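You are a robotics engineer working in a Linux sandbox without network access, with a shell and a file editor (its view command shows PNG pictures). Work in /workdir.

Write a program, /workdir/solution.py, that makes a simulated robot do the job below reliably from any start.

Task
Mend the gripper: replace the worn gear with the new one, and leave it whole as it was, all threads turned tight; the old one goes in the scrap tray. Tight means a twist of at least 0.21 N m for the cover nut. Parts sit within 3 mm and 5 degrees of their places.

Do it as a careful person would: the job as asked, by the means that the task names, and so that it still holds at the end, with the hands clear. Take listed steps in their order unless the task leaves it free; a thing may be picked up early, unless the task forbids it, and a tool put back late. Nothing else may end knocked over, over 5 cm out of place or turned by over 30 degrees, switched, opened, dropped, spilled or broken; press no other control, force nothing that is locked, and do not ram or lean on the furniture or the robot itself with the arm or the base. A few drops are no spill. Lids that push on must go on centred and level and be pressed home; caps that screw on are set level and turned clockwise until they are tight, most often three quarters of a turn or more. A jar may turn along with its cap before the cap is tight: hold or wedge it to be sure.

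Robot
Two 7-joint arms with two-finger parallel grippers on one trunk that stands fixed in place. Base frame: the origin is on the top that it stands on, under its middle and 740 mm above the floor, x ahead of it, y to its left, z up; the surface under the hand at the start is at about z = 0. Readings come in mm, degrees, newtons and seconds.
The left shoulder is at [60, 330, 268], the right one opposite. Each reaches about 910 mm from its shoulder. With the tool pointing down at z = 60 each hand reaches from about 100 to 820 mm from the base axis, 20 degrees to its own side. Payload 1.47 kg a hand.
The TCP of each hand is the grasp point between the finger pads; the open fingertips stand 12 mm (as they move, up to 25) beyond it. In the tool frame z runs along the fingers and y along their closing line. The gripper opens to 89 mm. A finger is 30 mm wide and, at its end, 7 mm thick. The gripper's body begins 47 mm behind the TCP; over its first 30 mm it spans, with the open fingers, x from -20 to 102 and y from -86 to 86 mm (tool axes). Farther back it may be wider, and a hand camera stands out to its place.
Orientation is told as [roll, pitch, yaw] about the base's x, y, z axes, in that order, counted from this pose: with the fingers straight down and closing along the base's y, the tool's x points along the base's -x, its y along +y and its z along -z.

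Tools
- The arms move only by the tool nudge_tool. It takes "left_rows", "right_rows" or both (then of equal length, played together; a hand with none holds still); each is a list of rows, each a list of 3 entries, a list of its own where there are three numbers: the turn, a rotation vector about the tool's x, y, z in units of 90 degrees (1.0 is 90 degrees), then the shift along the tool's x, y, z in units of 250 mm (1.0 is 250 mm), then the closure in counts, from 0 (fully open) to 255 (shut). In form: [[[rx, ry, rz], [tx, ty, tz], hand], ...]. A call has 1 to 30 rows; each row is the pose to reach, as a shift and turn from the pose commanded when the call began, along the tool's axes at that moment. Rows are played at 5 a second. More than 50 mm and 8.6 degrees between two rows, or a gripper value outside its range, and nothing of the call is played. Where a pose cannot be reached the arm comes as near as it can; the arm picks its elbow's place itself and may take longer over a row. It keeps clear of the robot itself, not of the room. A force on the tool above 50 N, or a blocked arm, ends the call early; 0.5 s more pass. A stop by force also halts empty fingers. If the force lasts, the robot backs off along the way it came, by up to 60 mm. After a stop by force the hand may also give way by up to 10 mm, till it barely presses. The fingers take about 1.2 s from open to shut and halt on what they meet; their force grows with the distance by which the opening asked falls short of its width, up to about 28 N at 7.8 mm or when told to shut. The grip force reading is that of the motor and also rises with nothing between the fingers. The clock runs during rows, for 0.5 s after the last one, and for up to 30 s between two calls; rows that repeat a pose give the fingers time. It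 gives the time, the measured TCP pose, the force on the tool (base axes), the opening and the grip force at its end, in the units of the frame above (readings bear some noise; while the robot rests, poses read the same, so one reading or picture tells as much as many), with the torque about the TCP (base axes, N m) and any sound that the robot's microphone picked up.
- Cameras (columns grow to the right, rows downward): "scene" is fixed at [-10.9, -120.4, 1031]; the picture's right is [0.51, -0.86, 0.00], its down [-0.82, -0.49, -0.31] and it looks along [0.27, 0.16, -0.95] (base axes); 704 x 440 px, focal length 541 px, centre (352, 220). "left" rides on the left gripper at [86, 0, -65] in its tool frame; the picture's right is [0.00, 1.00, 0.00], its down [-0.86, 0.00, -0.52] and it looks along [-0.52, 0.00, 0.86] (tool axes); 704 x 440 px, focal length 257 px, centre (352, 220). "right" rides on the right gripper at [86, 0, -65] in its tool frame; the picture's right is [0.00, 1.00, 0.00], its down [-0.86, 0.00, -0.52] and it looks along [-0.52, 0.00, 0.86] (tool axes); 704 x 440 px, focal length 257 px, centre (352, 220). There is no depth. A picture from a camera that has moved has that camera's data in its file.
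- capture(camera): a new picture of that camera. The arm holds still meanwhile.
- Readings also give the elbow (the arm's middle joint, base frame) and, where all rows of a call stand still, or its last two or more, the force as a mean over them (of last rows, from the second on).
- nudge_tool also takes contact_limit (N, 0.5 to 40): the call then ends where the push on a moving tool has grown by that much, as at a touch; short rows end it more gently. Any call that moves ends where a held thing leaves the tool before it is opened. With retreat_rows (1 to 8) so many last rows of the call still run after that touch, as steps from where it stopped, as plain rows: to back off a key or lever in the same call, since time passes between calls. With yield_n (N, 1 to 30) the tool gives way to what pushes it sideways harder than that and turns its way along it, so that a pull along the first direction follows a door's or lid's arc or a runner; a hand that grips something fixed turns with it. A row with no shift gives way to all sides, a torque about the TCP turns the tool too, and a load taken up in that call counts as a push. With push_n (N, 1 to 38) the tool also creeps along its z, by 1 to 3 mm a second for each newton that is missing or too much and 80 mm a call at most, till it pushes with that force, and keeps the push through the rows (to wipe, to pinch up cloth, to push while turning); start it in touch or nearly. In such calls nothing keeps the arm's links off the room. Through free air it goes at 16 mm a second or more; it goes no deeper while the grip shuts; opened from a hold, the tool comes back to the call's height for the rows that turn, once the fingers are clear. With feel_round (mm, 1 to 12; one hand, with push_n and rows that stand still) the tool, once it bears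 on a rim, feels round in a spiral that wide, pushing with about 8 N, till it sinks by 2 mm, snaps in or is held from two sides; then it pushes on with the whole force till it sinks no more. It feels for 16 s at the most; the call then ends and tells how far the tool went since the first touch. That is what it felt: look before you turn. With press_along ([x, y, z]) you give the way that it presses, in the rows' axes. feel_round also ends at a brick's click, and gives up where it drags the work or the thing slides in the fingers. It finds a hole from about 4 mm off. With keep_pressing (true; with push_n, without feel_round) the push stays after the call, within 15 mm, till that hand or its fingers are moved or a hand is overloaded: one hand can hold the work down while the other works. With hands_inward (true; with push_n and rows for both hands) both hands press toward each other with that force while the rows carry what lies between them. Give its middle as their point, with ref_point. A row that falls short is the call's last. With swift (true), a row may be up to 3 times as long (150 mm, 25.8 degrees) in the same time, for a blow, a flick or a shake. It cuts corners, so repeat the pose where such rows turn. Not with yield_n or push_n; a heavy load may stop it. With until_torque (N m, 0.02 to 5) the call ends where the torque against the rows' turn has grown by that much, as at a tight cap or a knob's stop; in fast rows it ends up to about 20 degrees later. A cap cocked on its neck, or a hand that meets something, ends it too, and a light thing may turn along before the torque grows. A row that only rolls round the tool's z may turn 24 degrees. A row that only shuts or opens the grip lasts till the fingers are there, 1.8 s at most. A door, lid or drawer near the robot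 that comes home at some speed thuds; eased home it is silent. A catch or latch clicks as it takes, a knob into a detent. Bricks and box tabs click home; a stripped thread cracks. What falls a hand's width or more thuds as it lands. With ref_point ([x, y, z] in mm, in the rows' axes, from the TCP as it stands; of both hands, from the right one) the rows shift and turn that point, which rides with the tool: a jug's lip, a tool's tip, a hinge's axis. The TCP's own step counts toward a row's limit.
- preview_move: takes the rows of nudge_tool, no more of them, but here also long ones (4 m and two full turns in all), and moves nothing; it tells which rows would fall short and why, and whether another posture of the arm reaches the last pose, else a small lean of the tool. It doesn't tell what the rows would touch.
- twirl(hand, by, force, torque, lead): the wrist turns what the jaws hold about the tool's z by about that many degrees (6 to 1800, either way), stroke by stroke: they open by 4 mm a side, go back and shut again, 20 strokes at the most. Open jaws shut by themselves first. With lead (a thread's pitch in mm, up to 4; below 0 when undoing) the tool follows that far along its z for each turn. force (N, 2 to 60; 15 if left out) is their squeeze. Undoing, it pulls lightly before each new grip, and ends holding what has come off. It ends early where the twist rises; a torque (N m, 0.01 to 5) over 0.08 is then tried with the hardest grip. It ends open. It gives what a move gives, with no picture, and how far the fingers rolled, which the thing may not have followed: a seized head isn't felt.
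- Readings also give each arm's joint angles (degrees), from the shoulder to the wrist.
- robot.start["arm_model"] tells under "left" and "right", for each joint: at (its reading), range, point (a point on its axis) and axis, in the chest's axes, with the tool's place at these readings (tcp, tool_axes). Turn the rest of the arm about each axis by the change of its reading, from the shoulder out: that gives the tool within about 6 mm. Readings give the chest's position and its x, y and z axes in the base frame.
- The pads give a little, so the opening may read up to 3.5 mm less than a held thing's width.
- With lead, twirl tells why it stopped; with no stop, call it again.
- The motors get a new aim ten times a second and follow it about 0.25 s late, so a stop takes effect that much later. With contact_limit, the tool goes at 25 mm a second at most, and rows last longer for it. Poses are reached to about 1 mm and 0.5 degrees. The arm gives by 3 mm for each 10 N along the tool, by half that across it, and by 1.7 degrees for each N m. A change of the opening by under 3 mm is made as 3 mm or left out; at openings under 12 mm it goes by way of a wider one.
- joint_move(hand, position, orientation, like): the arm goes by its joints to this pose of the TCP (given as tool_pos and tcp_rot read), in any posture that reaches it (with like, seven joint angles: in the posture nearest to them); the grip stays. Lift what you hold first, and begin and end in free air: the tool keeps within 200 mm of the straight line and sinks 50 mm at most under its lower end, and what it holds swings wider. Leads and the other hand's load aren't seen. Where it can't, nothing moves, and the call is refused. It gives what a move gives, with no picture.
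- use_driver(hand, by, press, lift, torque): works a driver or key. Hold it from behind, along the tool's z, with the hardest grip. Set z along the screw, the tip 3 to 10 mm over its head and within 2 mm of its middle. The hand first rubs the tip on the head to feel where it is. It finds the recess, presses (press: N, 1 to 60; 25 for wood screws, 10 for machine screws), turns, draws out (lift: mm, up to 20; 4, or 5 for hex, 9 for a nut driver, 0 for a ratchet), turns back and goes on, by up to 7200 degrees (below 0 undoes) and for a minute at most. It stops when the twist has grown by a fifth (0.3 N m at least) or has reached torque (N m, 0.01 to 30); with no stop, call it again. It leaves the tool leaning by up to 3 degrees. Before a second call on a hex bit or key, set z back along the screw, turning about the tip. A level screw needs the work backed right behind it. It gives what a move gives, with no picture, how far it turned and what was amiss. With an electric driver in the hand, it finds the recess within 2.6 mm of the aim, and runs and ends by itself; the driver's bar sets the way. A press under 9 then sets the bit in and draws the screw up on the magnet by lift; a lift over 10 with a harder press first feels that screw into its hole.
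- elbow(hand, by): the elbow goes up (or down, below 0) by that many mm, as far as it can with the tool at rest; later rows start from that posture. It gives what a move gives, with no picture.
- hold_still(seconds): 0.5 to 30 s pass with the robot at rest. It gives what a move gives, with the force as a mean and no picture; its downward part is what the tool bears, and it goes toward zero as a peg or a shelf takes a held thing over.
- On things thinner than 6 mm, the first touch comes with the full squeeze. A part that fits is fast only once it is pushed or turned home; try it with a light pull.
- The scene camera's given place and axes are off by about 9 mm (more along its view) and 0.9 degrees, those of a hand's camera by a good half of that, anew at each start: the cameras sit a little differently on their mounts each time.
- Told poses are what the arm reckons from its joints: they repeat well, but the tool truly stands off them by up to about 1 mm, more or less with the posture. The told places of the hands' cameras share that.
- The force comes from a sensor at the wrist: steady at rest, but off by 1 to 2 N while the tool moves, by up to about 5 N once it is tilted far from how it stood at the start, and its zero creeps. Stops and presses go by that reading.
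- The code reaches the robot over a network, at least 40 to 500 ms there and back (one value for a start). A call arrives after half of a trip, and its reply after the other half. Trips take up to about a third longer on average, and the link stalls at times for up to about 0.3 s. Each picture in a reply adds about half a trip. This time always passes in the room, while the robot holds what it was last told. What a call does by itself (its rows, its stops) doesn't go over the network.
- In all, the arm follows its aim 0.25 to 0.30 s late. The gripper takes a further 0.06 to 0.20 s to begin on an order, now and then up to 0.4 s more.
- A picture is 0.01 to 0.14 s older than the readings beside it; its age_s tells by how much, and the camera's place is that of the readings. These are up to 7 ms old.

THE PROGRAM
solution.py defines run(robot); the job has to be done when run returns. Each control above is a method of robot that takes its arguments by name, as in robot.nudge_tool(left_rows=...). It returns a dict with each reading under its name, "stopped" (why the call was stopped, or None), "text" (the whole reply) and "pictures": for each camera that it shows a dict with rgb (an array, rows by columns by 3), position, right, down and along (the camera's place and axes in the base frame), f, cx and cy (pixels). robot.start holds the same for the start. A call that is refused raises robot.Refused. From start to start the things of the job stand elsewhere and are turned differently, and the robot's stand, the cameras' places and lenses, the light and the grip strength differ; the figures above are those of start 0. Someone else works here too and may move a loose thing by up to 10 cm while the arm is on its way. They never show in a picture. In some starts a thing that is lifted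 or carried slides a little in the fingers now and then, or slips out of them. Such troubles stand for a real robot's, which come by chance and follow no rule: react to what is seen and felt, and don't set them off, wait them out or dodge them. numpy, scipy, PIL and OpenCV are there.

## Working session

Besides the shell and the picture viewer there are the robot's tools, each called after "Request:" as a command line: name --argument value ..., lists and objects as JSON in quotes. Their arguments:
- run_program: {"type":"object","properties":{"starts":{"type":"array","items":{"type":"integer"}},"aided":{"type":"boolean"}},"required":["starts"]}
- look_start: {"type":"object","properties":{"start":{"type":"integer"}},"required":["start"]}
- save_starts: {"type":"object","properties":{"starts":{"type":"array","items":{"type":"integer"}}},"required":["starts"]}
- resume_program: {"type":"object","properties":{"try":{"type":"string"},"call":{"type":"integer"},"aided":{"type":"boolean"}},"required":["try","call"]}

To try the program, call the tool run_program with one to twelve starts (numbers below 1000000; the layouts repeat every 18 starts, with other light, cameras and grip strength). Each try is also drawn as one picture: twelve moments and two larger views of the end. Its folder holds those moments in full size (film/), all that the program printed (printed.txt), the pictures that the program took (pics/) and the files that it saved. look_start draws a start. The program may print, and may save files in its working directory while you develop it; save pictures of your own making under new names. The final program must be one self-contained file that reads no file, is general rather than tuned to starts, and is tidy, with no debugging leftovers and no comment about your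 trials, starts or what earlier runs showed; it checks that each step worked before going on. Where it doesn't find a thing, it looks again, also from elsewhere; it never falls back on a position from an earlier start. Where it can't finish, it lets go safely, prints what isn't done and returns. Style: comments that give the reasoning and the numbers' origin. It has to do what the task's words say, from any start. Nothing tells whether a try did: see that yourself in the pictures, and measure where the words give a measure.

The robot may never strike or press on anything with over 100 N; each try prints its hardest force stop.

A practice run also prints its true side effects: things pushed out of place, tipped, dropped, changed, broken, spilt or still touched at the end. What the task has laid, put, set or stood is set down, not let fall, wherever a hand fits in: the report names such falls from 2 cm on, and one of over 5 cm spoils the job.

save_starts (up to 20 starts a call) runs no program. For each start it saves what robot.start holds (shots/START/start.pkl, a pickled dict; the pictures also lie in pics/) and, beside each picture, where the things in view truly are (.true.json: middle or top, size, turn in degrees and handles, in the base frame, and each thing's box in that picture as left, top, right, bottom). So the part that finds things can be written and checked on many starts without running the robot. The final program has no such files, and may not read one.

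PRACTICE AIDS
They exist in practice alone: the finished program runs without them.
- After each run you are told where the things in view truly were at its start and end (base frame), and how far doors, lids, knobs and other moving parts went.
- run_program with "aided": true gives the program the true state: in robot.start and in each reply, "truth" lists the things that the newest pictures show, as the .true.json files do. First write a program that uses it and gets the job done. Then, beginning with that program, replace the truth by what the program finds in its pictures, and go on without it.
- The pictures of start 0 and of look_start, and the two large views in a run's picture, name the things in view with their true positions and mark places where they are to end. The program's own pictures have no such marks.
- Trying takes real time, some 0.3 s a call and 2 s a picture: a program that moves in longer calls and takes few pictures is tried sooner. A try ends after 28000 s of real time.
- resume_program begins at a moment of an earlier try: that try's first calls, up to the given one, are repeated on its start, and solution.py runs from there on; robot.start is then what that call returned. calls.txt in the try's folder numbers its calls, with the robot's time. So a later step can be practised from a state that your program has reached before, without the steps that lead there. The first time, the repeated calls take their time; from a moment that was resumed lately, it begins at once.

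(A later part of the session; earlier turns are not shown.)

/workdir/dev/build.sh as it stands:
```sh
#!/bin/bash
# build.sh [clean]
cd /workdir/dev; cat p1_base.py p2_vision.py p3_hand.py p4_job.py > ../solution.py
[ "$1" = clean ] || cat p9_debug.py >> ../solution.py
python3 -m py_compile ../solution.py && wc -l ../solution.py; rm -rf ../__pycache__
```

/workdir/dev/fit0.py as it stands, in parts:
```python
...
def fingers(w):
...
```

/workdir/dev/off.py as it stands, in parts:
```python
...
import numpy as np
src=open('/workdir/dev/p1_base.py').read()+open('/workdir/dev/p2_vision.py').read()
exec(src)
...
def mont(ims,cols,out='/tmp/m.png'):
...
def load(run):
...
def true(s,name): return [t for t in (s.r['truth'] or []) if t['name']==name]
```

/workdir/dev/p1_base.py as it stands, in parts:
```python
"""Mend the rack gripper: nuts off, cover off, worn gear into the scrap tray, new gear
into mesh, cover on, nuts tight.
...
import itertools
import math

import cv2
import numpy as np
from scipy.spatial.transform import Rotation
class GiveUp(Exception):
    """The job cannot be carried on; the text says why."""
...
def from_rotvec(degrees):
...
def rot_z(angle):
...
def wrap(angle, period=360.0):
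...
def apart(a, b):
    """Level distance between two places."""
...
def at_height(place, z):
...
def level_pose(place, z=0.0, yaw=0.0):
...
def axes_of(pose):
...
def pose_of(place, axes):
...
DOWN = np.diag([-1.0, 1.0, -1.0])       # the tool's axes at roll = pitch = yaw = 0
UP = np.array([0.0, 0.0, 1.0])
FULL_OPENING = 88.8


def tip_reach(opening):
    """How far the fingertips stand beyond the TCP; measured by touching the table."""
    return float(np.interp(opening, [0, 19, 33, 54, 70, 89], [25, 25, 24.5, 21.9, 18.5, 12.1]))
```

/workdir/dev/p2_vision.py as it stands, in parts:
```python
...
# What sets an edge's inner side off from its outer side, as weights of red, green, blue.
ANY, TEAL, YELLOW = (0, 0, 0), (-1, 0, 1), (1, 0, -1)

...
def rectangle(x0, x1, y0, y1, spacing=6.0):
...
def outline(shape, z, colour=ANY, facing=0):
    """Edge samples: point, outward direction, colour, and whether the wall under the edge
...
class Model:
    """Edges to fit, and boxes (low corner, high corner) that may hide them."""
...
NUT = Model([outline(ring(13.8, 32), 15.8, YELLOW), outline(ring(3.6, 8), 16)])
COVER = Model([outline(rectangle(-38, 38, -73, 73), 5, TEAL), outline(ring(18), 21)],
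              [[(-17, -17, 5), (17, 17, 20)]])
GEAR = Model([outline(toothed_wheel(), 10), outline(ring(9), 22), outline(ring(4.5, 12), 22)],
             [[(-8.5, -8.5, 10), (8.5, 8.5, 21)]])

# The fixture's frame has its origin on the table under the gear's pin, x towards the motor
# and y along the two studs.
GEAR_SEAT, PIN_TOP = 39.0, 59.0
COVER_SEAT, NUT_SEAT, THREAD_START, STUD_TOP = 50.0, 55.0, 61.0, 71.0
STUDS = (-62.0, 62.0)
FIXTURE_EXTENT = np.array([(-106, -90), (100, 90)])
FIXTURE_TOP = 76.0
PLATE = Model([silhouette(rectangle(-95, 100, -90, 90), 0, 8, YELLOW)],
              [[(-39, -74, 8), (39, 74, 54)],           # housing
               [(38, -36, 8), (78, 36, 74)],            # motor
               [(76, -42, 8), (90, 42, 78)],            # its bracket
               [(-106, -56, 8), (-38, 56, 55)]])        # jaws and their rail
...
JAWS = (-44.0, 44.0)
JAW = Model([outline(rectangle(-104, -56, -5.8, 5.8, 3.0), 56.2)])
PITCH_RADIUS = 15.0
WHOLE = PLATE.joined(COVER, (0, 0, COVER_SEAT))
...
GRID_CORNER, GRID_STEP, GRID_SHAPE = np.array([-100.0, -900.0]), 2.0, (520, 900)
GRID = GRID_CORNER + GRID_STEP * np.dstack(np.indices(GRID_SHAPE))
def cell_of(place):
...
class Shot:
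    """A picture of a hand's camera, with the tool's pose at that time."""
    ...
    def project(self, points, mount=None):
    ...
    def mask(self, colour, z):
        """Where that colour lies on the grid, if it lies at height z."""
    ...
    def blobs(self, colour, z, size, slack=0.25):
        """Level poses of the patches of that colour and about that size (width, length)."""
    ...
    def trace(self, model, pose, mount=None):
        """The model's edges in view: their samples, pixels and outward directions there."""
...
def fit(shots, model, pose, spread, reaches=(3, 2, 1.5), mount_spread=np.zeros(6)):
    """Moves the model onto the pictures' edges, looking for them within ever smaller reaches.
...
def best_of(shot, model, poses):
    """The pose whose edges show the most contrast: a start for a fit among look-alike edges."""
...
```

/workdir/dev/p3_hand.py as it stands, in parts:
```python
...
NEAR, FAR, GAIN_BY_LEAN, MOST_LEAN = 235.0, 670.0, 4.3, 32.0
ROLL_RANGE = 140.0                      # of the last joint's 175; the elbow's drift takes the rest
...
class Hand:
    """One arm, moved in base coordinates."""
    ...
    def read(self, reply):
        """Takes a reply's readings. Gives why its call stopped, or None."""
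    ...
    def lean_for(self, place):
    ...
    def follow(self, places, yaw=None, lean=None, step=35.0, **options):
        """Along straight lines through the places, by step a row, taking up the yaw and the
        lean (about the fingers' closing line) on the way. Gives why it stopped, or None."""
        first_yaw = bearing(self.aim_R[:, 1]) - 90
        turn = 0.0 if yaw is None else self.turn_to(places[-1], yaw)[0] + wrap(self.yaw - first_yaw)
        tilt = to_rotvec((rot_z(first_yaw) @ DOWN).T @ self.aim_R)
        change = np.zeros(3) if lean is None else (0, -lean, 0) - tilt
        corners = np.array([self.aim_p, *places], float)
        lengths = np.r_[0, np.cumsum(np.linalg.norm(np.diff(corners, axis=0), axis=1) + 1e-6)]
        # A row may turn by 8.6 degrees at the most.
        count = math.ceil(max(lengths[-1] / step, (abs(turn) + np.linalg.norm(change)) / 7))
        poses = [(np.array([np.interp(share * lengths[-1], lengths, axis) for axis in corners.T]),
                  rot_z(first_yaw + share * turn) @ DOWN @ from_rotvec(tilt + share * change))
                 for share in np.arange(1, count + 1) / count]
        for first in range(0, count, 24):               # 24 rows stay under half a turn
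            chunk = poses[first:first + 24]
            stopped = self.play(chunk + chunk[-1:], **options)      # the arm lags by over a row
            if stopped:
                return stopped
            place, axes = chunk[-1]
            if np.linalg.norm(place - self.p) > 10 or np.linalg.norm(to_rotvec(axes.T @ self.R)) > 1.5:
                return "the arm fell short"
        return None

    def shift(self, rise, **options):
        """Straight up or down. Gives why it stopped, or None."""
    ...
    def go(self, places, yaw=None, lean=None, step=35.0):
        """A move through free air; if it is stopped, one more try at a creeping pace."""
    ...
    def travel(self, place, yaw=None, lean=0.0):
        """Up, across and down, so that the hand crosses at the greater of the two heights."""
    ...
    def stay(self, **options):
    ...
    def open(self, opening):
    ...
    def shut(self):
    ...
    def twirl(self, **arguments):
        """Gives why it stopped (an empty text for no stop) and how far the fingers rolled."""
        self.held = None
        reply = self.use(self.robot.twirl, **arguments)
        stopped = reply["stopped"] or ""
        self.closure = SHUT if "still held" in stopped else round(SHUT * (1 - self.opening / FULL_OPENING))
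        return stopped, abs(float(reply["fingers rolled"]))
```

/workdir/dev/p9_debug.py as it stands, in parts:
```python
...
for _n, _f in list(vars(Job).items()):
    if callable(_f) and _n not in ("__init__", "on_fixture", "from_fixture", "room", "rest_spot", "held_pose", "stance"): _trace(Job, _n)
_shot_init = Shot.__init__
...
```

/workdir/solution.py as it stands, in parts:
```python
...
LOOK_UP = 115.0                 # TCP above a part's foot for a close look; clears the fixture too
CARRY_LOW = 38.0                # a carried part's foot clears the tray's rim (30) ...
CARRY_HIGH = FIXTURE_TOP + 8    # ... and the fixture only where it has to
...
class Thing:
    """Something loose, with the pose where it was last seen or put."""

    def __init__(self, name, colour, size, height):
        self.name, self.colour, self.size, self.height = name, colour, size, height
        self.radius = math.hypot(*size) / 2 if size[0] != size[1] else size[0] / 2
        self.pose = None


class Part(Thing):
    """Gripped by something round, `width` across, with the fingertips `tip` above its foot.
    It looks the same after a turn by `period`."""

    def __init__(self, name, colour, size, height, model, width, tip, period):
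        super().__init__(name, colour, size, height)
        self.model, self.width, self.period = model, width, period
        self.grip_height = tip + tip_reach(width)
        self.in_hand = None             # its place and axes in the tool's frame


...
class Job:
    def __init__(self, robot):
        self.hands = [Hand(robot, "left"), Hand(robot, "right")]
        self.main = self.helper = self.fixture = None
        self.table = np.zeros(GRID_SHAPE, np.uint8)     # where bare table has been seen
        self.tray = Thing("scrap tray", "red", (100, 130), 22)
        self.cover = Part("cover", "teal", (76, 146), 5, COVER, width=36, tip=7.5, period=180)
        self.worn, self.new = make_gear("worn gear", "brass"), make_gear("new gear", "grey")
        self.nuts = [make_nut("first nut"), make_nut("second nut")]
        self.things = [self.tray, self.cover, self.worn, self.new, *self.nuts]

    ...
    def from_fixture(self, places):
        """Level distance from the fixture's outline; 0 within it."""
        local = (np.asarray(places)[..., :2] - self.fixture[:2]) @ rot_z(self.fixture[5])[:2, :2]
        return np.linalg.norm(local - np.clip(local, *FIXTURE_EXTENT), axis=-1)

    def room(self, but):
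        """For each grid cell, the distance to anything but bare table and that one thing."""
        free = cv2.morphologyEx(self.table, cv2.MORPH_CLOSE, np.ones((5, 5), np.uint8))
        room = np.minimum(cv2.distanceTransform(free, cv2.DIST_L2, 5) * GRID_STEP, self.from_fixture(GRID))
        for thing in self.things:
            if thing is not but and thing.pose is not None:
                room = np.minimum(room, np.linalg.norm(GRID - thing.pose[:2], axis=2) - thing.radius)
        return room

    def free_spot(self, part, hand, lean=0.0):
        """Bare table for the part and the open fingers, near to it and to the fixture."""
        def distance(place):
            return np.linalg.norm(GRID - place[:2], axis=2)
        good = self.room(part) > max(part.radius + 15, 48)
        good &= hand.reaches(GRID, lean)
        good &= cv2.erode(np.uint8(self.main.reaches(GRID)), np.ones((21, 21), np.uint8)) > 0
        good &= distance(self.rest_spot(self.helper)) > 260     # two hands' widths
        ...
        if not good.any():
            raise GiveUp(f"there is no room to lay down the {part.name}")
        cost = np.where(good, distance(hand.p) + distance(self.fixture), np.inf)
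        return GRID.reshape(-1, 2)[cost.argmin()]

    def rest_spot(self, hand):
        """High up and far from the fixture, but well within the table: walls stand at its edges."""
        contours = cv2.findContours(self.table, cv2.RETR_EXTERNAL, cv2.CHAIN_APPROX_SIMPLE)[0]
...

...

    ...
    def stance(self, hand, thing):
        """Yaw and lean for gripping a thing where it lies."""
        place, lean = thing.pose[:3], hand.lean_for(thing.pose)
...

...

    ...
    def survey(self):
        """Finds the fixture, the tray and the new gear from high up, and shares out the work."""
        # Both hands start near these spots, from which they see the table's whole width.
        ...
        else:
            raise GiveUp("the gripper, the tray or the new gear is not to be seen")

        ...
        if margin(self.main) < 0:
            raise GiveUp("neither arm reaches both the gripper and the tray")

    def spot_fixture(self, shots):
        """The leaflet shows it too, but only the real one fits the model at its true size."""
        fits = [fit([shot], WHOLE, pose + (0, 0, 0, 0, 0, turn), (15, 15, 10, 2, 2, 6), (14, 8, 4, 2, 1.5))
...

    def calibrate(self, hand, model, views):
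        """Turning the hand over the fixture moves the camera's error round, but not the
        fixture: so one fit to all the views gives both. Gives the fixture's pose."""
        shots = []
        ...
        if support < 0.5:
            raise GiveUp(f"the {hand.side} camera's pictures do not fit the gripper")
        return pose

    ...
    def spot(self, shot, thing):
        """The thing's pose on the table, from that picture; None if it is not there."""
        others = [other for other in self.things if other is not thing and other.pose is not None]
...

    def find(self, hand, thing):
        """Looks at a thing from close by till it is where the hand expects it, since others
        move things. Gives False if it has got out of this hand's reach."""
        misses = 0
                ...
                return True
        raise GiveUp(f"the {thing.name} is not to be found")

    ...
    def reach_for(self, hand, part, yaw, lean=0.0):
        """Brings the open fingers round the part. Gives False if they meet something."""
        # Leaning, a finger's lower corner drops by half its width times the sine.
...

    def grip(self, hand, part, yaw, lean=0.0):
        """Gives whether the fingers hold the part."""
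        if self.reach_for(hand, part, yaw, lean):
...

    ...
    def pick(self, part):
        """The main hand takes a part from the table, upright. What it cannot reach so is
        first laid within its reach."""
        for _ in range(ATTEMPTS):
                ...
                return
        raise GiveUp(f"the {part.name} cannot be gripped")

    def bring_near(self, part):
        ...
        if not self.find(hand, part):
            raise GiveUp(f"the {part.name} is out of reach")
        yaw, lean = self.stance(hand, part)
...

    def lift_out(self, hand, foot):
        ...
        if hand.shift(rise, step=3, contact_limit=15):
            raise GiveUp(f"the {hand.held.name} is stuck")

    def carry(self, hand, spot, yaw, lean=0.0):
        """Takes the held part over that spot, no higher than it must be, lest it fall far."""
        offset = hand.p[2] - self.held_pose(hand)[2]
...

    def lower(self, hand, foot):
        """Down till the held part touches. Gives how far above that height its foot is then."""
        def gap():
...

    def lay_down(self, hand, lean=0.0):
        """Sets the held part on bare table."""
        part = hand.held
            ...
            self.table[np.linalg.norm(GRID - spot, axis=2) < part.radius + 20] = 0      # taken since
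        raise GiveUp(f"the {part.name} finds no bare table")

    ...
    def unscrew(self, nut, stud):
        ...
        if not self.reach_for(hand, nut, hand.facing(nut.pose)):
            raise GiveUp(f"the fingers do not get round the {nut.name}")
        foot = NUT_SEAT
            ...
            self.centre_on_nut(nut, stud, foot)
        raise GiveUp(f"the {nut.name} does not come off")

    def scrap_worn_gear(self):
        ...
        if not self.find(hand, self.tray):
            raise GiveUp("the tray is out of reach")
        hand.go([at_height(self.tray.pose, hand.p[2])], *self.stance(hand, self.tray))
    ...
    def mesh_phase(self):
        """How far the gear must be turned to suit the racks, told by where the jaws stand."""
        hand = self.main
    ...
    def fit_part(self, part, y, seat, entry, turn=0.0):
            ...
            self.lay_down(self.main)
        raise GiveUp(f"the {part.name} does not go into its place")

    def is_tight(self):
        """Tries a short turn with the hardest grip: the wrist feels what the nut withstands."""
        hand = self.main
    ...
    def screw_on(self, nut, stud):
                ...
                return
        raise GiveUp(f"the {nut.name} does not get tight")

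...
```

```bash
cd /workdir/dev; cp -r /workdir/dev /tmp/dev_016; python3 - <<'E'
import re
p='p2_vision.py'; s=open(p).read()
s=s.replace("ANY, TEAL, YELLOW = (0, 0, 0), (-1, 0, 1), (1, 0, -1)","ANY, TEAL, YELLOW, RED = (0, 0, 0), (-1, 0, 1), (1, 0, -1), (1, -1, 0)")
s=s.replace("""             [[(-8.5, -8.5, 10), (8.5, 8.5, 21)]])
""","""             [[(-8.5, -8.5, 10), (8.5, 8.5, 21)]])
TRAY = Model([outline(rectangle(-50.4, 50.4, -65.4, 65.4), 30, RED)])
""")
open(p,'w').write(s)
E
cat > p4_job.py <<'E'

# ---------------------------------------------------------------------------- the things

HIGH = 380.0                    # TCP height well above the leaflet, the tallest thing (265)
LOOK_UP = 115.0                 # TCP above a part's foot for a close look; clears the fixture too
CARRY_LOW = 38.0                # a carried part's foot clears the tray's rim (30) ...
CARRY_HIGH = FIXTURE_TOP + 8    # ... and the fixture only where it has to
TRAY_FLOOR = 4.0
TIGHT = 0.26                    # N m: the 0.21 asked for, and the wrist sensor's error
THREAD_PITCH = 1.0
ATTEMPTS = 6


class Thing:
    """Something loose, with the pose where it was last seen or put.
    It looks the same after a turn by `period`; None stands for any turn."""

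    def __init__(self, name, colour, size, height, model, period):
        self.name, self.colour, self.size, self.height = name, colour, np.array(size), height
        self.model, self.period = model, period
        self.oblong = size[0] != size[1]
        self.radius = math.hypot(*size) / 2 if self.oblong else size[0] / 2
        self.pose = None

    def distance(self, places):
        """Level distance from its outline; 0 within it."""
        local = (places[..., :2] - self.pose[:2]) @ rot_z(self.pose[5])[:2, :2]
        if self.oblong:
            return np.linalg.norm(np.maximum(abs(local) - self.size / 2, 0), axis=-1)
        return np.maximum(np.linalg.norm(local, axis=-1) - self.radius, 0)


class Part(Thing):
    """Gripped by something round, `width` across, with the fingertips `tip` above its foot.
    In the gripper it sits at `y` and height `seat`, on a pin or studs that end at `entry`."""

    def __init__(self, name, colour, size, height, model, period, width, tip, y, seat, entry):
        super().__init__(name, colour, size, height, model, period)
        self.width, self.grip_height = width, tip + tip_reach(width)
        self.y, self.seat, self.entry = y, seat, entry
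        self.in_hand = None             # its place and axes in the tool's frame


def make_gear(name, colour):
    return Part(name, colour, (35, 35), 8, GEAR, 30, width=18, tip=12, y=0, seat=GEAR_SEAT, entry=PIN_TOP)


def make_nut(name, stud):
    return Part(name, "brass", (28, 28), 12, NUT, None, width=27.5, tip=3.5, y=stud, seat=NUT_SEAT, entry=STUD_TOP)


class Job:
    def __init__(self, robot):
        self.hands = [Hand(robot, "left"), Hand(robot, "right")]
        self.main = self.helper = self.fixture = None
        self.table = np.zeros(GRID_SHAPE, np.uint8)     # where bare table has been seen
        self.tray = Thing("scrap tray", "red", (100, 130), 22, TRAY, 180)
        self.cover = Part("cover", "teal", (76, 146), 5, COVER, 180,
                          width=36, tip=7.5, y=0, seat=COVER_SEAT, entry=STUD_TOP)
        self.worn, self.new = make_gear("worn gear", "brass"), make_gear("new gear", "grey")
        self.nuts = [make_nut("first nut", STUDS[0]), make_nut("second nut", STUDS[1])]
        self.things = [self.tray, self.cover, self.worn, self.new, *self.nuts]
        self.obstructed = []                            # places and yaws where fingers met something

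    # ------------------------------------------------------------------------ places

    def on_fixture(self, y, z, turn=0.0):
        return level_pose(self.fixture[:3] + rot_z(self.fixture[5]) @ (0, y, 0), self.fixture[2] + z,
                          self.fixture[5] + turn)

    def home(self, part):
        return self.on_fixture(part.y, part.seat)

    def from_fixture(self, places):
        """Level distance from the fixture's outline; 0 within it."""
        local = (np.asarray(places)[..., :2] - self.fixture[:2]) @ rot_z(self.fixture[5])[:2, :2]
        return np.linalg.norm(local - np.clip(local, *FIXTURE_EXTENT), axis=-1)

    def room(self, but):
        """For each grid cell, the distance to anything but bare table and that one thing."""
        free = self.table.copy()
        if but.pose is not None:
            free[but.distance(GRID) < 25] = 1           # what it hides, seen aslant
        free = cv2.morphologyEx(free, cv2.MORPH_CLOSE, np.ones((5, 5), np.uint8))
        room = np.minimum(cv2.distanceTransform(free, cv2.DIST_L2, 5) * GRID_STEP, self.from_fixture(GRID))
        for thing in self.things:
            if thing is not but and thing.pose is not None:
                room = np.minimum(room, thing.distance(GRID))
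        return room

    def free_spot(self, part, hand, lean=0.0):
        """A pose on bare table, near to the fixture, with room for the part and the open fingers."""
        def distance(place):
            return np.linalg.norm(GRID - place[:2], axis=2)
        usable = hand.reaches(GRID, lean)
        usable &= cv2.erode(np.uint8(self.main.reaches(GRID)), np.ones((15, 15), np.uint8)) > 0
        usable &= distance(self.rest_spot(self.helper)) > 260   # two hands' widths
        # The forearm has to clear the trunk's post, and the hand the leaflet behind the fixture.
        behind = (GRID - self.fixture[:2]) @ rot_z(self.fixture[5])[:2, 0]
        usable &= (GRID[..., 0] > 160) & (behind < 50)
        cost = distance(self.home(part)) + distance(hand.p)
        cost += 5 * (np.maximum(185 - GRID[..., 0], 0) + np.maximum(behind - 10, 0))
        room, options = self.room(part), []
        for yaw in self.fixture[5] + np.array([0, 90] if part.oblong else [0]):
            # An oblong part counts as two discs, one round each of its ends.
            end = rot_z(yaw)[:2, 1] * (part.size[1] - part.size[0]) / 2
            needed = part.size[0] / math.sqrt(2) + 12 if part.oblong else 48
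            good = usable & (np.minimum(room[cell_of(GRID + end)], room[cell_of(GRID - end)]) > needed)
            if good.any():
                options.append((cost[good].min(), level_pose(GRID[good][cost[good].argmin()], 0, yaw)))
        if not options:
            raise GiveUp(f"there is no room to lay down the {part.name}")
        return min(options, key=lambda option: option[0])[1]

    def rest_spot(self, hand):
        """High up and far from the fixture, but well within the table: walls stand at its edges."""
        contours = cv2.findContours(self.table, cv2.RETR_EXTERNAL, cv2.CHAIN_APPROX_SIMPLE)[0]
        edge = np.float32(GRID_CORNER + GRID_STEP * cv2.convexHull(max(contours, key=cv2.contourArea))[..., ::-1])

        def merit(spot):
            inside = cv2.pointPolygonTest(edge, (spot[0], spot[1]), True)
            return apart(spot, self.fixture) - 5 * max(0, 150 - inside)
        return max((at_height(hand.shoulder + rot_z(angle) @ (290, 0, 0), HIGH) for angle in range(-40, 41, 5)),
                   key=merit)

    def rest(self, hand):
        spot = self.rest_spot(hand)
        hand.travel(spot, hand.facing(spot) - hand.sign * 130)      # the camera on the robot's side

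    def roomiest(self, hand, thing, place, yaws):
        """Of these yaws at that place, the one with room for the camera and the open fingers."""
        room = self.room(thing)

        def merit(yaw):
            probes = np.array([(100, 0, 0), (0, 30, 0), (0, -30, 0)]) @ (rot_z(yaw) @ DOWN).T
            camera, *fingers = room[cell_of(place[:3] + probes)]
            met = sum(apart(place, where) < 10 and abs(wrap(yaw - tried, 180)) < 25 for where, tried in self.obstructed)
            return min(camera, 20) + 4 * min(*fingers, 15) - abs(wrap(yaw - hand.facing(place))) / 10 - 60 * met
        return max(yaws, key=merit)

    def stance(self, hand, thing):
        """Yaw and lean for gripping a thing where it lies."""
        facing, lean = hand.facing(thing.pose), hand.lean_for(thing.pose)
        if lean > 0 or thing is self.tray:
            return facing, lean
        turns = np.arange(-120, 121, 15)
        if thing.oblong:                # the wrist must also reach the yaw that puts it back
            turns = wrap(thing.pose[5] - self.fixture[5]) / 2 + np.arange(-45, 46, 15)
        return self.roomiest(hand, thing, thing.pose, facing + turns), 0.0

    # ------------------------------------------------------------------------ looking

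    def look(self, hand):
        shot = Shot(hand)
        self.table |= shot.mask("table", 0)
        return shot

    def survey(self):
        """Finds the fixture, the tray and the new gear from high up, and shares out the work."""
        # Both hands start near these spots, from which they see the table's whole width.
        for x, y, turn in ((260, 190, 135), (260, 190, 45), (300, 260, -45)):
            for hand in self.hands:
                spot = np.array([x, hand.sign * y, HIGH])
                hand.travel(spot, hand.facing(spot) - hand.sign * turn)
            shots = [self.look(hand) for hand in self.hands]
            if self.fixture is None:
                self.fixture = self.spot_fixture(shots)
            for thing, shot in itertools.product((self.tray, self.new), shots):
                if thing.pose is None:
                    thing.pose = self.spot(shot, thing)
            if all(pose is not None for pose in (self.fixture, self.tray.pose, self.new.pose)):
                break
        else:
            raise GiveUp("the gripper, the tray or the new gear is not to be seen")

        def margin(hand):
            distances = [apart(self.home(nut), hand.shoulder) for nut in self.nuts]
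            return min(min(distances) - NEAR, FAR - max(distances), FAR - apart(self.tray.pose, hand.shoulder))
        self.helper, self.main = sorted(self.hands, key=margin)
        if margin(self.main) < 0:
            raise GiveUp("neither arm reaches both the gripper and the tray")
        self.rest(self.helper)
        self.fixture = self.calibrate(self.main, WHOLE, ((0, 220, -120), (-62, 125, -110), (62, 125, -30),
                                                         (-90, 150, 30), (62, 150, 110), (0, 125, 70)))
        self.cover.pose = self.free_spot(self.cover, self.main)     # the largest part chooses first

    def spot_fixture(self, shots):
        """The leaflet shows it too, but only the real one fits the model at its true size."""
        fits = [fit([shot], WHOLE, pose + (0, 0, 0, 0, 0, turn), (15, 15, 10, 2, 2, 6), (14, 8, 4, 2, 1.5))
                for shot in shots for pose in shot.blobs("teal", COVER_SEAT + 5, self.cover.size)
                for turn in (0, 180)]
        pose, _, support = max(fits, key=lambda result: result[2], default=(None, None, 0))
        return level_pose(pose, 0, pose[5]) if support > 0.6 else None

    def calibrate(self, hand, model, views):
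        """Turning the hand over the fixture moves the camera's error round, but not the
        fixture: so one fit to all the views (y, height, turn) gives both. Gives the fixture's pose."""
        shots = []
        for y, z, turn in views:
            place = self.on_fixture(y, z)[:3]
            hand.travel(place, hand.facing(place) + hand.sign * turn)
            shots.append(self.look(hand))
        # The told camera places are off by about 5 mm and half a degree.
        pose, hand.mount, support = fit(shots, model, self.fixture, (10, 10, 0.5, 0, 0, 3),
                                        (24, 16, 8, 4, 2, 1.5, 1.5), (6, 6, 6, 1, 1, 1))
        if support < 0.5:
            raise GiveUp(f"the {hand.side} camera's pictures do not fit the gripper")
        return pose

    def measure(self, shot, thing, pose, slack=3.0):
        """The pose of a thing that stands level within slack of that pose, and the fit's support."""
        reaches = (3 + 2 * slack, 4, 2, 1.5)
        if thing.model is GEAR:         # one tooth looks like the next: try all phases first
            shifts, reaches = np.arange(-slack, slack + 1, 1.5), (2, 1.5, 1.5)
            pose = best_of(shot, GEAR, [pose + (x, y, 0, 0, 0, turn) for x, y, turn
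                                        in itertools.product(shifts, shifts, range(-15, 15, 5))])
        pose, _, support = fit([shot], thing.model, pose, (5, 5, 0, 0, 0, 8 if thing.period else 0), reaches)
        return pose, support

    def spot(self, shot, thing):
        """The thing's pose on the table, from that picture; None if it is not there."""
        others = [other for other in self.things if other is not thing and other.pose is not None]
        poses = [pose for pose in shot.blobs(thing.colour, thing.height, thing.size)
                 if all(apart(pose, other.pose) > 15 for other in others if other.colour == thing.colour)
                 and min(apart(pose, hand.shoulder) for hand in self.hands) < FAR]
        if thing.pose is not None:
            poses.sort(key=lambda pose: apart(pose, thing.pose))
        for pose in poses:
            pose, support = self.measure(shot, thing, pose)
            if support > (0.4 if thing is self.tray else 0.55):     # the tray's corners are rounded
                if thing.oblong and thing.pose is not None:         # keep track of which end is which
                    pose[5] = thing.pose[5] + wrap(pose[5] - thing.pose[5], 180)
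                return pose
        return None

    def find(self, hand, thing):
        """Looks at a thing from close by till it is where the hand expects it, since others
        move things. Gives False if it has got out of this hand's reach."""
        height = CARRY_LOW + hand.held.grip_height if hand.held else LOOK_UP
        misses = 0
        for _ in range(10):
            if not hand.reaches(thing.pose, MOST_LEAN):
                return False
            yaw, lean = self.stance(hand, thing)
            rise, turn = ((0, 0), (120, 0), (120, 100), (220, -100))[misses]
            hand.travel(at_height(thing.pose, height + rise), yaw + turn, 0.0 if turn else lean)
            pose = self.spot(self.look(hand), thing)
            if pose is None:
                misses += 1
                if misses == 4:
                    break
                continue
            settled = misses == 0 and apart(pose, thing.pose) < 15
            thing.pose, misses = pose, 0
            if settled:
                return True
        raise GiveUp(f"the {thing.name} is not to be found")

    def held_pose(self, hand):
        place, axes = hand.held.in_hand
        return pose_of(hand.p + hand.R @ place, hand.R @ axes)

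    def note_grip(self, hand, part, pose):
        hand.held, part.pose = part, None
        part.in_hand = hand.R.T @ (pose[:3] - hand.p), hand.R.T @ axes_of(pose)

    def sits_in_hand(self, shot):
        """Whether the picture shows the held part where it was gripped, to about 2 mm."""
        part, pose = shot.hand.held, self.held_pose(shot.hand)
        edges, pixels, _ = shot.trace(part.model, pose)
        seen, _, support = fit([shot], part.model, pose, (3, 3, 2, 3, 3, 5 if part.period else 0), (6, 3, 2, 1.5))
        moved = shot.project(edges[:, :3] @ axes_of(seen).T + seen[:3]) - pixels
        return support > 0.42 and np.sqrt((moved ** 2).sum(axis=1).mean()) < 4.5

    def sits_home(self, part):
        """Whether a look from above shows the part in its place. The pin or the studs fix it
        sideways, so one picture tells its height."""
        hand, home = self.main, self.home(part)
        hand.travel(at_height(home, part.seat + LOOK_UP - 20), hand.facing(home))
        shot = Shot(hand)
        pose = self.measure(shot, part, home, 0.0)[0] if part.model is GEAR else home
        pose, _, support = fit([shot], part.model, pose, (0.5, 0.5, 3, 0, 0, 3 if part.period else 0), (4, 2, 1.5))
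        return support > 0.5 and np.linalg.norm(pose[:3] - home[:3]) < 2.5

    # ------------------------------------------------------------------------ handling

    def reach_for(self, hand, part, yaw, lean=0.0):
        """Brings the open fingers round the part. Gives False if they meet something."""
        # Leaning, a finger's lower corner drops by half its width times the sine.
        tip = part.grip_height - tip_reach(part.width) + 13 * math.sin(math.radians(lean))
        place = part.pose[:3] + tip * UP - tip_reach(part.width) * tool_axes(yaw, lean)[:, 2]
        hand.open(part.width + 20)
        hand.go([place + 30 * UP], yaw, lean, step=20)
        if hand.follow([place], yaw, lean, step=5, contact_limit=8):
            self.obstructed.append((part.pose, yaw))
            return False
        return True

    def grip(self, hand, part, yaw, lean=0.0):
        """Gives whether the fingers hold the part."""
        if self.reach_for(hand, part, yaw, lean):
            hand.shut()
            if -4 < hand.opening - part.width < 2:      # the pads give by up to 3.5 mm
                centred = part.pose[:3] - hand.R[:, 1] * ((part.pose[:3] - hand.p) @ hand.R[:, 1])
                self.note_grip(hand, part, np.r_[centred, part.pose[3:]])
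                self.sits_in_hand(Shot(hand))
                return True
        self.let_go(hand, part)
        return False

    def let_go(self, hand, part):
        hand.open(part.width + 20)
        hand.go([at_height(hand.p, max(LOOK_UP, hand.p[2] + 45))], step=20)

    def pick(self, part):
        """The main hand takes a part from the table, upright. What it cannot reach so is
        first laid within its reach."""
        for _ in range(ATTEMPTS):
            if not (self.main.reaches(part.pose) and self.find(self.main, part) and self.main.reaches(part.pose)):
                self.bring_near(part)
            elif self.grip(self.main, part, self.main.yaw):
                return
        raise GiveUp(f"the {part.name} cannot be gripped")

    def bring_near(self, part):
        hand = self.main if apart(part.pose, self.main.shoulder) < NEAR else self.helper
        if hand is self.helper:
            self.rest(self.main)
            if not hand.mount.any():
                self.calibrate(hand, PLATE, ((0, 200, -90), (0, 140, 0), (0, 140, 90)))
        if not self.find(hand, part):
            raise GiveUp(f"the {part.name} is out of reach")
        yaw, lean = self.stance(hand, part)
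        if self.grip(hand, part, yaw, lean):
            self.put_aside(hand, lean)
        if hand is self.helper:
            self.rest(hand)

    def lift_out(self, hand):
        """Straight up till the held part is off its pin or studs, and gently: it may bind."""
        rise = self.fixture[2] + hand.held.entry + 6 - self.held_pose(hand)[2]
        if rise > 0 and hand.shift(rise, step=3, contact_limit=15):
            raise GiveUp(f"the {hand.held.name} is stuck")

    def carry(self, hand, spot, yaw, lean=0.0):
        """Takes the held part over that spot, no higher than it must be, lest it fall far."""
        foot = self.held_pose(hand)
        line = np.linspace(foot[:2], spot[:2], 41)
        over = np.flatnonzero(self.from_fixture(line) < max(hand.held.radius, 30) + 8)
        way = [(line[0], CARRY_LOW), (line[-1], CARRY_LOW)]
        if len(over):
            first, last = over[0], over[-1]
            way = [(line[first], CARRY_HIGH), (line[last], CARRY_HIGH)]
            if first > 0:
                way = [(line[0], CARRY_LOW), (line[first], CARRY_LOW)] + way
            if last < len(line) - 1:
                way += [(line[-1], CARRY_HIGH if apart(line[last], spot) < 40 else CARRY_LOW)]
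        hand.go([at_height(*way[0]) + hand.p - foot[:3]], step=15)
        offset = tool_axes(yaw, lean) @ hand.held.in_hand[0]
        hand.go([at_height(*corner) - offset for corner in way[1:]], yaw, lean, step=20)

    def lower(self, hand, foot):
        """Down till the held part touches. Gives how far above that height its foot is then."""
        def gap():
            return self.held_pose(hand)[2] - foot
        if gap() < 26 or not hand.shift(14 - gap(), step=5, contact_limit=5):
            hand.shift(-5 - gap(), step=2, contact_limit=3.5)
        return gap()

    def lay_down(self, hand, lean=0.0):
        """Sets the held part on bare table."""
        part = hand.held
        for _ in range(ATTEMPTS):
            spot = self.free_spot(part, hand, lean)
            yaws = hand.facing(spot) + np.array([0] if lean else range(-90, 91, 15))
            if part.oblong:
                yaws = hand.yaw + spot[5] - self.held_pose(hand)[5] + np.array([0, 180])
            self.carry(hand, spot, self.roomiest(hand, part, spot, yaws), lean)
            if self.lower(hand, 0) < 13:        # it may have slid down by the fingers' overlap
                pose = self.held_pose(hand)
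                part.pose = level_pose(pose, 0, pose[5])
                self.let_go(hand, part)
                return
            self.table[np.linalg.norm(GRID - spot[:2], axis=2) < part.radius + 20] = 0      # taken since
        raise GiveUp(f"the {part.name} finds no bare table")

    def put_aside(self, hand, lean=0.0):
        """Sees to it that the held part ends on the table."""
        try:
            if self.from_fixture(hand.p) == 0:
                self.lift_out(hand)
            self.lay_down(hand, lean)
        except Dropped:
            self.retrieve(hand)

    def retrieve(self, hand):
        """After a slip: finds the part again."""
        part, pose = hand.held, self.held_pose(hand)
        hand.held, part.pose = None, level_pose(pose, 0, pose[5])
        hand.go([at_height(hand.p, max(hand.p[2], LOOK_UP))], step=20)
        hand.open(FULL_OPENING)
        self.find(hand, part)

    def take_hold(self, part):
        """Grips the cover or a gear where it sits in the gripper."""
        hand = self.main
        for _ in range(ATTEMPTS):
            part.pose = self.home(part)
            hand.travel(at_height(part.pose, part.seat + LOOK_UP - 20), hand.facing(part.pose))
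            if self.grip(hand, part, hand.facing(part.pose)):
                return
        raise GiveUp(f"the {part.name} cannot be gripped")

    def insert(self, seat, turn):
        """Slides the held part over its pin or studs. Gives whether it went down to the seat."""
        hand = self.main
        part = hand.held
        target = self.on_fixture(part.y, seat, turn)

        def hand_yaw():
            """Near the middle of the wrist's range; the cover goes back the same way round."""
            facing = hand.facing(target)
            if part.period is None:
                return facing
            fitting = wrap(hand.yaw + target[5] - self.held_pose(hand)[5] - facing)
            return facing + (fitting if part.oblong and abs(fitting) < ROLL_RANGE else wrap(fitting, part.period))
        self.carry(hand, target, hand_yaw())
        shot = Shot(hand)
        if not self.sits_in_hand(shot):
            return False
        # The arm's own error changes with its posture, so the fixture is measured from this one.
        held = self.held_pose(hand)
        shot.screens.append((held[:3], axes_of(held), np.array([[(*(-part.size / 2), 0), (*(part.size / 2), part.height)]])))
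        seen, _, support = fit([shot], PLATE, self.fixture, (0.5, 0.5, 0, 0, 0, 0.2))
        if support > 0.85:
            target[:2] = (seen[:3] + axes_of(seen) @ (0, part.y, 0))[:2]
        yaw = hand_yaw()
        # The play is half a millimetre. The joints stick on small moves, so the last errors
        # are taken out while the hand sinks.
        for gap in (8, 5, 2.5):
            place = at_height(target, self.fixture[2] + part.entry + gap) - tool_axes(yaw) @ part.in_hand[0]
            if hand.follow([place], yaw, 0.0, step=3, contact_limit=5):
                break
        if self.lower(hand, target[2]) > 2:
            hand.stay(push_n=6, feel_round=3)
        return self.held_pose(hand)[2] - target[2] < 2

    def set_in(self, part, seat, turn=0.0):
        """Takes a part from the table into the gripper; the fingers stay on it. If it has slid
        in the fingers or does not go in, it is laid down and gripped anew."""
        for _ in range(ATTEMPTS):
            try:
                self.pick(part)
                if self.insert(seat, turn):
                    part.pose = self.on_fixture(part.y, seat, turn)
                    return
                self.put_aside(self.main)
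            except Dropped:
                self.retrieve(self.main)
        raise GiveUp(f"the {part.name} does not go into its place")

    # ------------------------------------------------------------------------ the steps

    def centre_on_nut(self, nut, foot):
        hand = self.main
        place = self.on_fixture(nut.y, foot + nut.grip_height)[:3]
        hand.go([place], hand.facing(place), 0.0, step=3)

    def unscrew(self, nut):
        hand = self.main
        nut.pose = self.home(nut)
        hand.travel(at_height(nut.pose, NUT_SEAT + LOOK_UP - 20), hand.facing(nut.pose))
        if not self.reach_for(hand, nut, hand.facing(nut.pose)):
            raise GiveUp(f"the fingers do not get round the {nut.name}")
        foot = NUT_SEAT
        for _ in range(6):              # a call makes over two of the thread's six turns
            stopped, rolled = hand.twirl(by=-1800, force=40, lead=-THREAD_PITCH)
            foot = min(foot + THREAD_PITCH * rolled / 360, THREAD_START)
            if "still held" in stopped:
                self.note_grip(hand, nut, level_pose(hand.p, hand.p[2] - nut.grip_height))
                self.put_aside(hand)
                return
            self.centre_on_nut(nut, foot)
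        raise GiveUp(f"the {nut.name} does not come off")

    def take_off(self, part):
        self.take_hold(part)
        self.put_aside(self.main)

    def lies_in_tray(self):
        """Whether a look from above shows the worn gear within the tray's rim."""
        hand = self.main
        hand.open(FULL_OPENING)
        if not self.find(hand, self.tray):
            raise GiveUp("the tray is out of reach")
        shot = Shot(hand)
        poses = [self.measure(shot, self.worn, pose + (0, 0, TRAY_FLOOR, 0, 0, 0))
                 for pose in shot.blobs("brass", TRAY_FLOOR + self.worn.height, self.worn.size)]
        return any(support > 0.4 and self.tray.distance(pose) == 0 for pose, support in poses)

    def scrap_worn_gear(self):
        hand = self.main
        self.take_hold(self.worn)
        for _ in range(ATTEMPTS):
            try:
                if hand.held:
                    self.lift_out(hand)
                else:
                    self.pick(self.worn)
                self.carry(hand, self.tray.pose, *self.stance(hand, self.tray))
                if not self.find(hand, self.tray):
                    raise GiveUp("the tray is out of reach")
                self.carry(hand, self.tray.pose, *self.stance(hand, self.tray))
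                if self.lower(hand, TRAY_FLOOR) > 13:
                    self.put_aside(hand)
                    continue
                self.worn.pose = level_pose(self.held_pose(hand))
                self.let_go(hand, self.worn)
            except Dropped:
                self.retrieve(hand)
            if self.lies_in_tray():
                return
        raise GiveUp("the worn gear does not get into the tray")

    def mesh_phase(self):
        """How far the gear must be turned to suit the racks, told by where the jaws stand."""
        hand = self.main
        hand.travel(at_height(self.fixture, 170), self.fixture[5] - hand.sign * 90)
        shot, shifts = Shot(hand), []
        for jaw in JAWS:
            start = self.on_fixture(jaw, 0)
            pose, _, support = fit([shot], JAW, start, (4, 4, 0, 0, 0, 0), (8, 4, 2, 1.5))
            shifts.append(rot_z(start[5])[:, 1] @ (pose - start)[:3] if support > 0.5 else 0.0)
        return math.degrees((shifts[1] - shifts[0]) / 2 / PITCH_RADIUS)

    def install(self, part):
        """Puts in the new gear or the cover."""
        for _ in range(3):
            self.set_in(part, part.seat, self.mesh_phase() if part is self.new else 0.0)
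            self.let_go(self.main, part)
            if self.sits_home(part):
                return
            self.take_off(part)
        raise GiveUp(f"the {part.name} does not sit in its place")

    def is_tight(self):
        """Tries a short turn with the hardest grip: the wrist feels what the nut withstands."""
        hand = self.main
        hand.shut()
        stopped = hand.follow([hand.aim_p], hand.yaw - 14, until_torque=TIGHT)
        hand.open(42)
        return "torque" in (stopped or "")

    def tighten(self, nut):
        """Turns the nut down its stud. Gives whether it got tight."""
        turned = 0.0
        for _ in range(10):
            stopped, rolled = self.main.twirl(by=1800, force=30, lead=THREAD_PITCH, torque=0.3)
            turned += rolled
            self.centre_on_nut(nut, max(THREAD_START - THREAD_PITCH * turned / 360, NUT_SEAT))
            if stopped and self.is_tight():
                return True
            if turned > 360 * 11:       # the thread has six turns: the nut has not taken it
                break
        return False

    def screw_on(self, nut):
        for _ in range(3):
            self.set_in(nut, THREAD_START)
            tight = self.tighten(nut)
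            self.let_go(self.main, nut)
            if tight and self.sits_home(nut):
                nut.pose = self.home(nut)
                return
            self.unscrew(nut)
        raise GiveUp(f"the {nut.name} does not get tight")

    def steps(self):
        return [("find the things", self.survey),
                *((f"take off the {nut.name}", partial(self.unscrew, nut)) for nut in self.nuts),
                ("take off the cover", partial(self.take_off, self.cover)),
                ("scrap the worn gear", self.scrap_worn_gear),
                ("put in the new gear", partial(self.install, self.new)),
                ("put on the cover", partial(self.install, self.cover)),
                *((f"screw on the {nut.name}", partial(self.screw_on, nut)) for nut in self.nuts)]

    def stand_down(self):
        """Ends with nothing held and the hands clear."""
        for hand in self.hands:
            with suppress(GiveUp, Dropped, hand.robot.Refused):
                if hand.held:
                    self.put_aside(hand)
            with suppress(GiveUp, hand.robot.Refused):
                if hand.p[2] < LOOK_UP + NUT_SEAT:
                    hand.open(min(hand.opening + 15, FULL_OPENING))
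                    hand.go([at_height(hand.p, 250)], step=20)


def run(robot):
    job = Job(robot)
    steps = job.steps()
    try:
        while steps:
            steps[0][1]()
            steps.pop(0)
    except (GiveUp, robot.Refused) as reason:
        print(f"Stopped: {reason}. Not done: {', '.join(name for name, _ in steps)}.")
    job.stand_down()
E
python3 - <<'E'
p='/workdir/dev/p1_base.py'; s=open(p).read()
s=s.replace("import math\n","import math\nfrom contextlib import suppress\nfrom functools import partial\n")
s=s.replace('''FULL_OPENING = 88.8

''','''FULL_OPENING = 88.8


def tool_axes(yaw, lean=0.0):
    """The tool's axes at that yaw, leaning about the fingers' closing line."""
    return rot_z(yaw) @ DOWN @ from_rotvec([0, -lean, 0])

''')
open(p,'w').write(s)
p='/workdir/dev/p4_job.py'; s=open(p).read()
s=s.replace("@ (rot_z(yaw) @ DOWN).T","@ tool_axes(yaw).T")
open(p,'w').write(s)
p='/workdir/dev/p3_hand.py'; s=open(p).read()
s=s.replace("(rot_z(first_yaw) @ DOWN).T @ self.aim_R","tool_axes(first_yaw).T @ self.aim_R").replace("rot_z(first_yaw + share * turn) @ DOWN @ from_rotvec","tool_axes(first_yaw + share * turn) @ from_rotvec")
open(p,'w').write(s)
p='/workdir/dev/p9_debug.py'; s=open(p).read()
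s=s.replace('"held_pose", "stance")','"held_pose", "stance", "home", "steps", "roomiest", "look", "measure", "note_grip")')
open(p,'w').write(s)
E
./build.sh
```

```text
1174 ../solution.py
```

```bash
cd /workdir; python3 -m pyflakes solution.py 2>&1 | head; cat > dev/offjob.py <<'E'
exec(open('/workdir/dev/off.py').read())
exec(open('/workdir/dev/p3_hand.py').read()+open('/workdir/dev/p4_job.py').read())
def mkjob():
    st=pickle.load(open('/workdir/shots/0/start.pkl','rb'))
    return Job(types.SimpleNamespace(start=st))
E
cat > /tmp/a.py <<'E'
exec(open('/workdir/dev/offjob.py').read())
ims=[]
for run in ('016_start0','016_start1','016_start2','016_start13','016_start17'):
    S=load(run); j=mkjob(); j.helper,j.main=j.hands
    for s in S:
        if s.r['ctx'][1] in('survey','calibrate'): j.table|=s.mask('table',0)
        else:
            j.fixture=s.r['fixture']; j.tray.pose=s.r['poses']['scrap tray']; j.new.pose=s.r['poses']['new gear']; break
    j.main.p=j.fixture[:3]
    t=time.time()
    j.cover.pose=j.free_spot(j.cover,j.main)
    for n in j.nuts:
        j.main.p=j.home(n)[:3]; n.pose=j.free_spot(n,j.main)
    j.main.p=j.fixture[:3]; j.cover.pose=None; j.cover.pose=j.free_spot(j.cover,j.main)
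    j.main.p=j.new.pose[:3]; j.new.pose=j.free_spot(j.new,j.helper,21)
    print(run,j.fixture[[0,1,5]],[(t.name,t.pose[[0,1,5]]) for t in j.things if t.pose is not None],time.time()-t)
    im=np.dstack([j.table*60]*3).astype(np.uint8); im[j.from_fixture(GRID)==0]=(200,160,0)
    for t,c in zip(j.things,[(255,0,0),(0,200,200),(0,0,0),(255,255,255),(255,200,0),(255,120,0)]):
        if t.pose is not None: im[t.distance(GRID)==0]=c
    ims.append(im[:400,200:800][::-1,::-1])
mont(ims,2)
for run in ('016_start0','016_start16'):
  j=mkjob()
  for s in load(run):
    w=true(s,'worn gear')
    if w and w[0]['foot_top_z'][0]<6:
        print(run,s.r['n'],s.p.round(),w[0]['centre'],[(p[:2],)+j.measure(s,j.worn,p+(0,0,4,0,0,0))[1:] for p in s.blobs('brass',12,(35,35))])
E
python3 /tmp/a.py | sed 's/np.float64//g; s/array//g'
```

```text
python3.13: No module named pyflakes
016_start0 [376.01 119.67 359.76] [('scrap tray', ([ 330., -253.,    0.])), ('cover', ([376.  , -38.  , 449.76])), ('new gear', ([222.  , 166.  , 359.76])), ('first nut', ([254.  , -16.  , 359.76])), ('second nut', ([340.  , 258.  , 359.76]))] 0.8368518352508545
016_start1 [322.7  -74.5   44.83] [('scrap tray', ([ 551., -360.,   45.])), ('cover', ([ 434.  , -184.  ,  134.83])), ('new gear', ([186.  ,  72.  ,  44.83])), ('first nut', ([ 334.  , -256.  ,   44.83])), ('second nut', ([226.  ,  24.  ,  44.83]))] 0.7315340042114258
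016_start2 [274.64 119.94  -0.03] [('scrap tray', ([ 230., -248.,    0.])), ('cover', ([274.  , -36.  ,  89.97])), ('new gear', ([ 210.  , -122.  ,   -0.03])), ('first nut', ([ 272.  , -122.  ,   -0.03])), ('second nut', ([312.  , 258.  ,  -0.03]))] 0.7426276206970215
016_start13 [224.76 169.99  -0.01] [('scrap tray', ([ 189., -214.,  180.])), ('cover', ([224.  ,  14.  ,  89.99])), ('new gear', ([ 270.  , -112.  ,   -0.01])), ('first nut', ([222.  , -72.  ,  -0.01])), ('second nut', ([162.  , -88.  ,  -0.01]))] 0.7520668506622314
016_start17 [275.31 119.65  -0.12] [('scrap tray', ([ 237., -261.,    0.])), ('cover', ([276.  , -38.  ,  89.88])), ('new gear', ([ 210.  , -124.  ,   -0.12])), ('first nut', ([ 274.  , -124.  ,   -0.12])), ('second nut', ([312.  , 258.  ,  -0.12]))] 0.7236776351928711
016_start0 107 [376. 120. 140.] [333.0, -261.0, 15.0] [(([376.96, -18.72]), (0.23595505617977527)), (([322., 261.]), (0.2087912087912088))]
016_start0 159 [377. 120. 122.] [333.0, -261.0, 15.0] [(([375., -23.]), (0.23529411764705882)), (([ 334., -269.]), (0.0)), (([317.5, 259.5]), (0.16666666666666666))]
016_start0 167 [275. -69. 116.] [333.0, -261.0, 15.0] [(([376.5, -19.5]), (0.16666666666666666))]
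016_start0 172 [274. -68.  32.] [333.0, -261.0, 15.0] []
016_start0 184 [376. -20. 114.] [333.0, -261.0, 15.0] [(([415., 190.]), (0.3018867924528302)), (([374.5, -20.5]), (0.29347826086956524))]
016_start0 189 [375. -20.  28.] [333.0, -261.0, 15.0] [(([370.5, -20.5]), (0.23943661971830985))]
016_start0 192 [376.  58. 112.] [333.0, -261.0, 15.0] []
016_start16 107 [375. 120. 140.] [333.0, -262.0, 15.0] [(([374., -30.]), (0.26373626373626374)), (([207.92, 150.38]), (0.21978021978021978))]
016_start16 133 [375. 120. 121.] [333.0, -262.0, 15.0] [(([373., -18.]), (0.26153846153846155)), (([211.3, 151.1]), (0.1978021978021978))]
016_start16 141 [274. -69. 115.] [333.0, -262.0, 15.0] [(([375.5, -17.5]), (0.27848101265822783))]
016_start16 146 [274. -69.  32.] [333.0, -262.0, 15.0] []
016_start16 157 [374. -18. 115.] [333.0, -262.0, 15.0] [(([372., -18.]), (0.23404255319148937)), (([218.06, 155.24]), (0.14772727272727273))]
016_start16 162 [374. -18.  28.] [333.0, -262.0, 15.0] [(([368.8, -19.4]), (0.2028985507246377))]
016_start16 165 [375.  59. 112.] [333.0, -262.0, 15.0] [(([427., 159.]), (0.1875)), (([216.06, 154.36]), (0.22093023255813954))]
```

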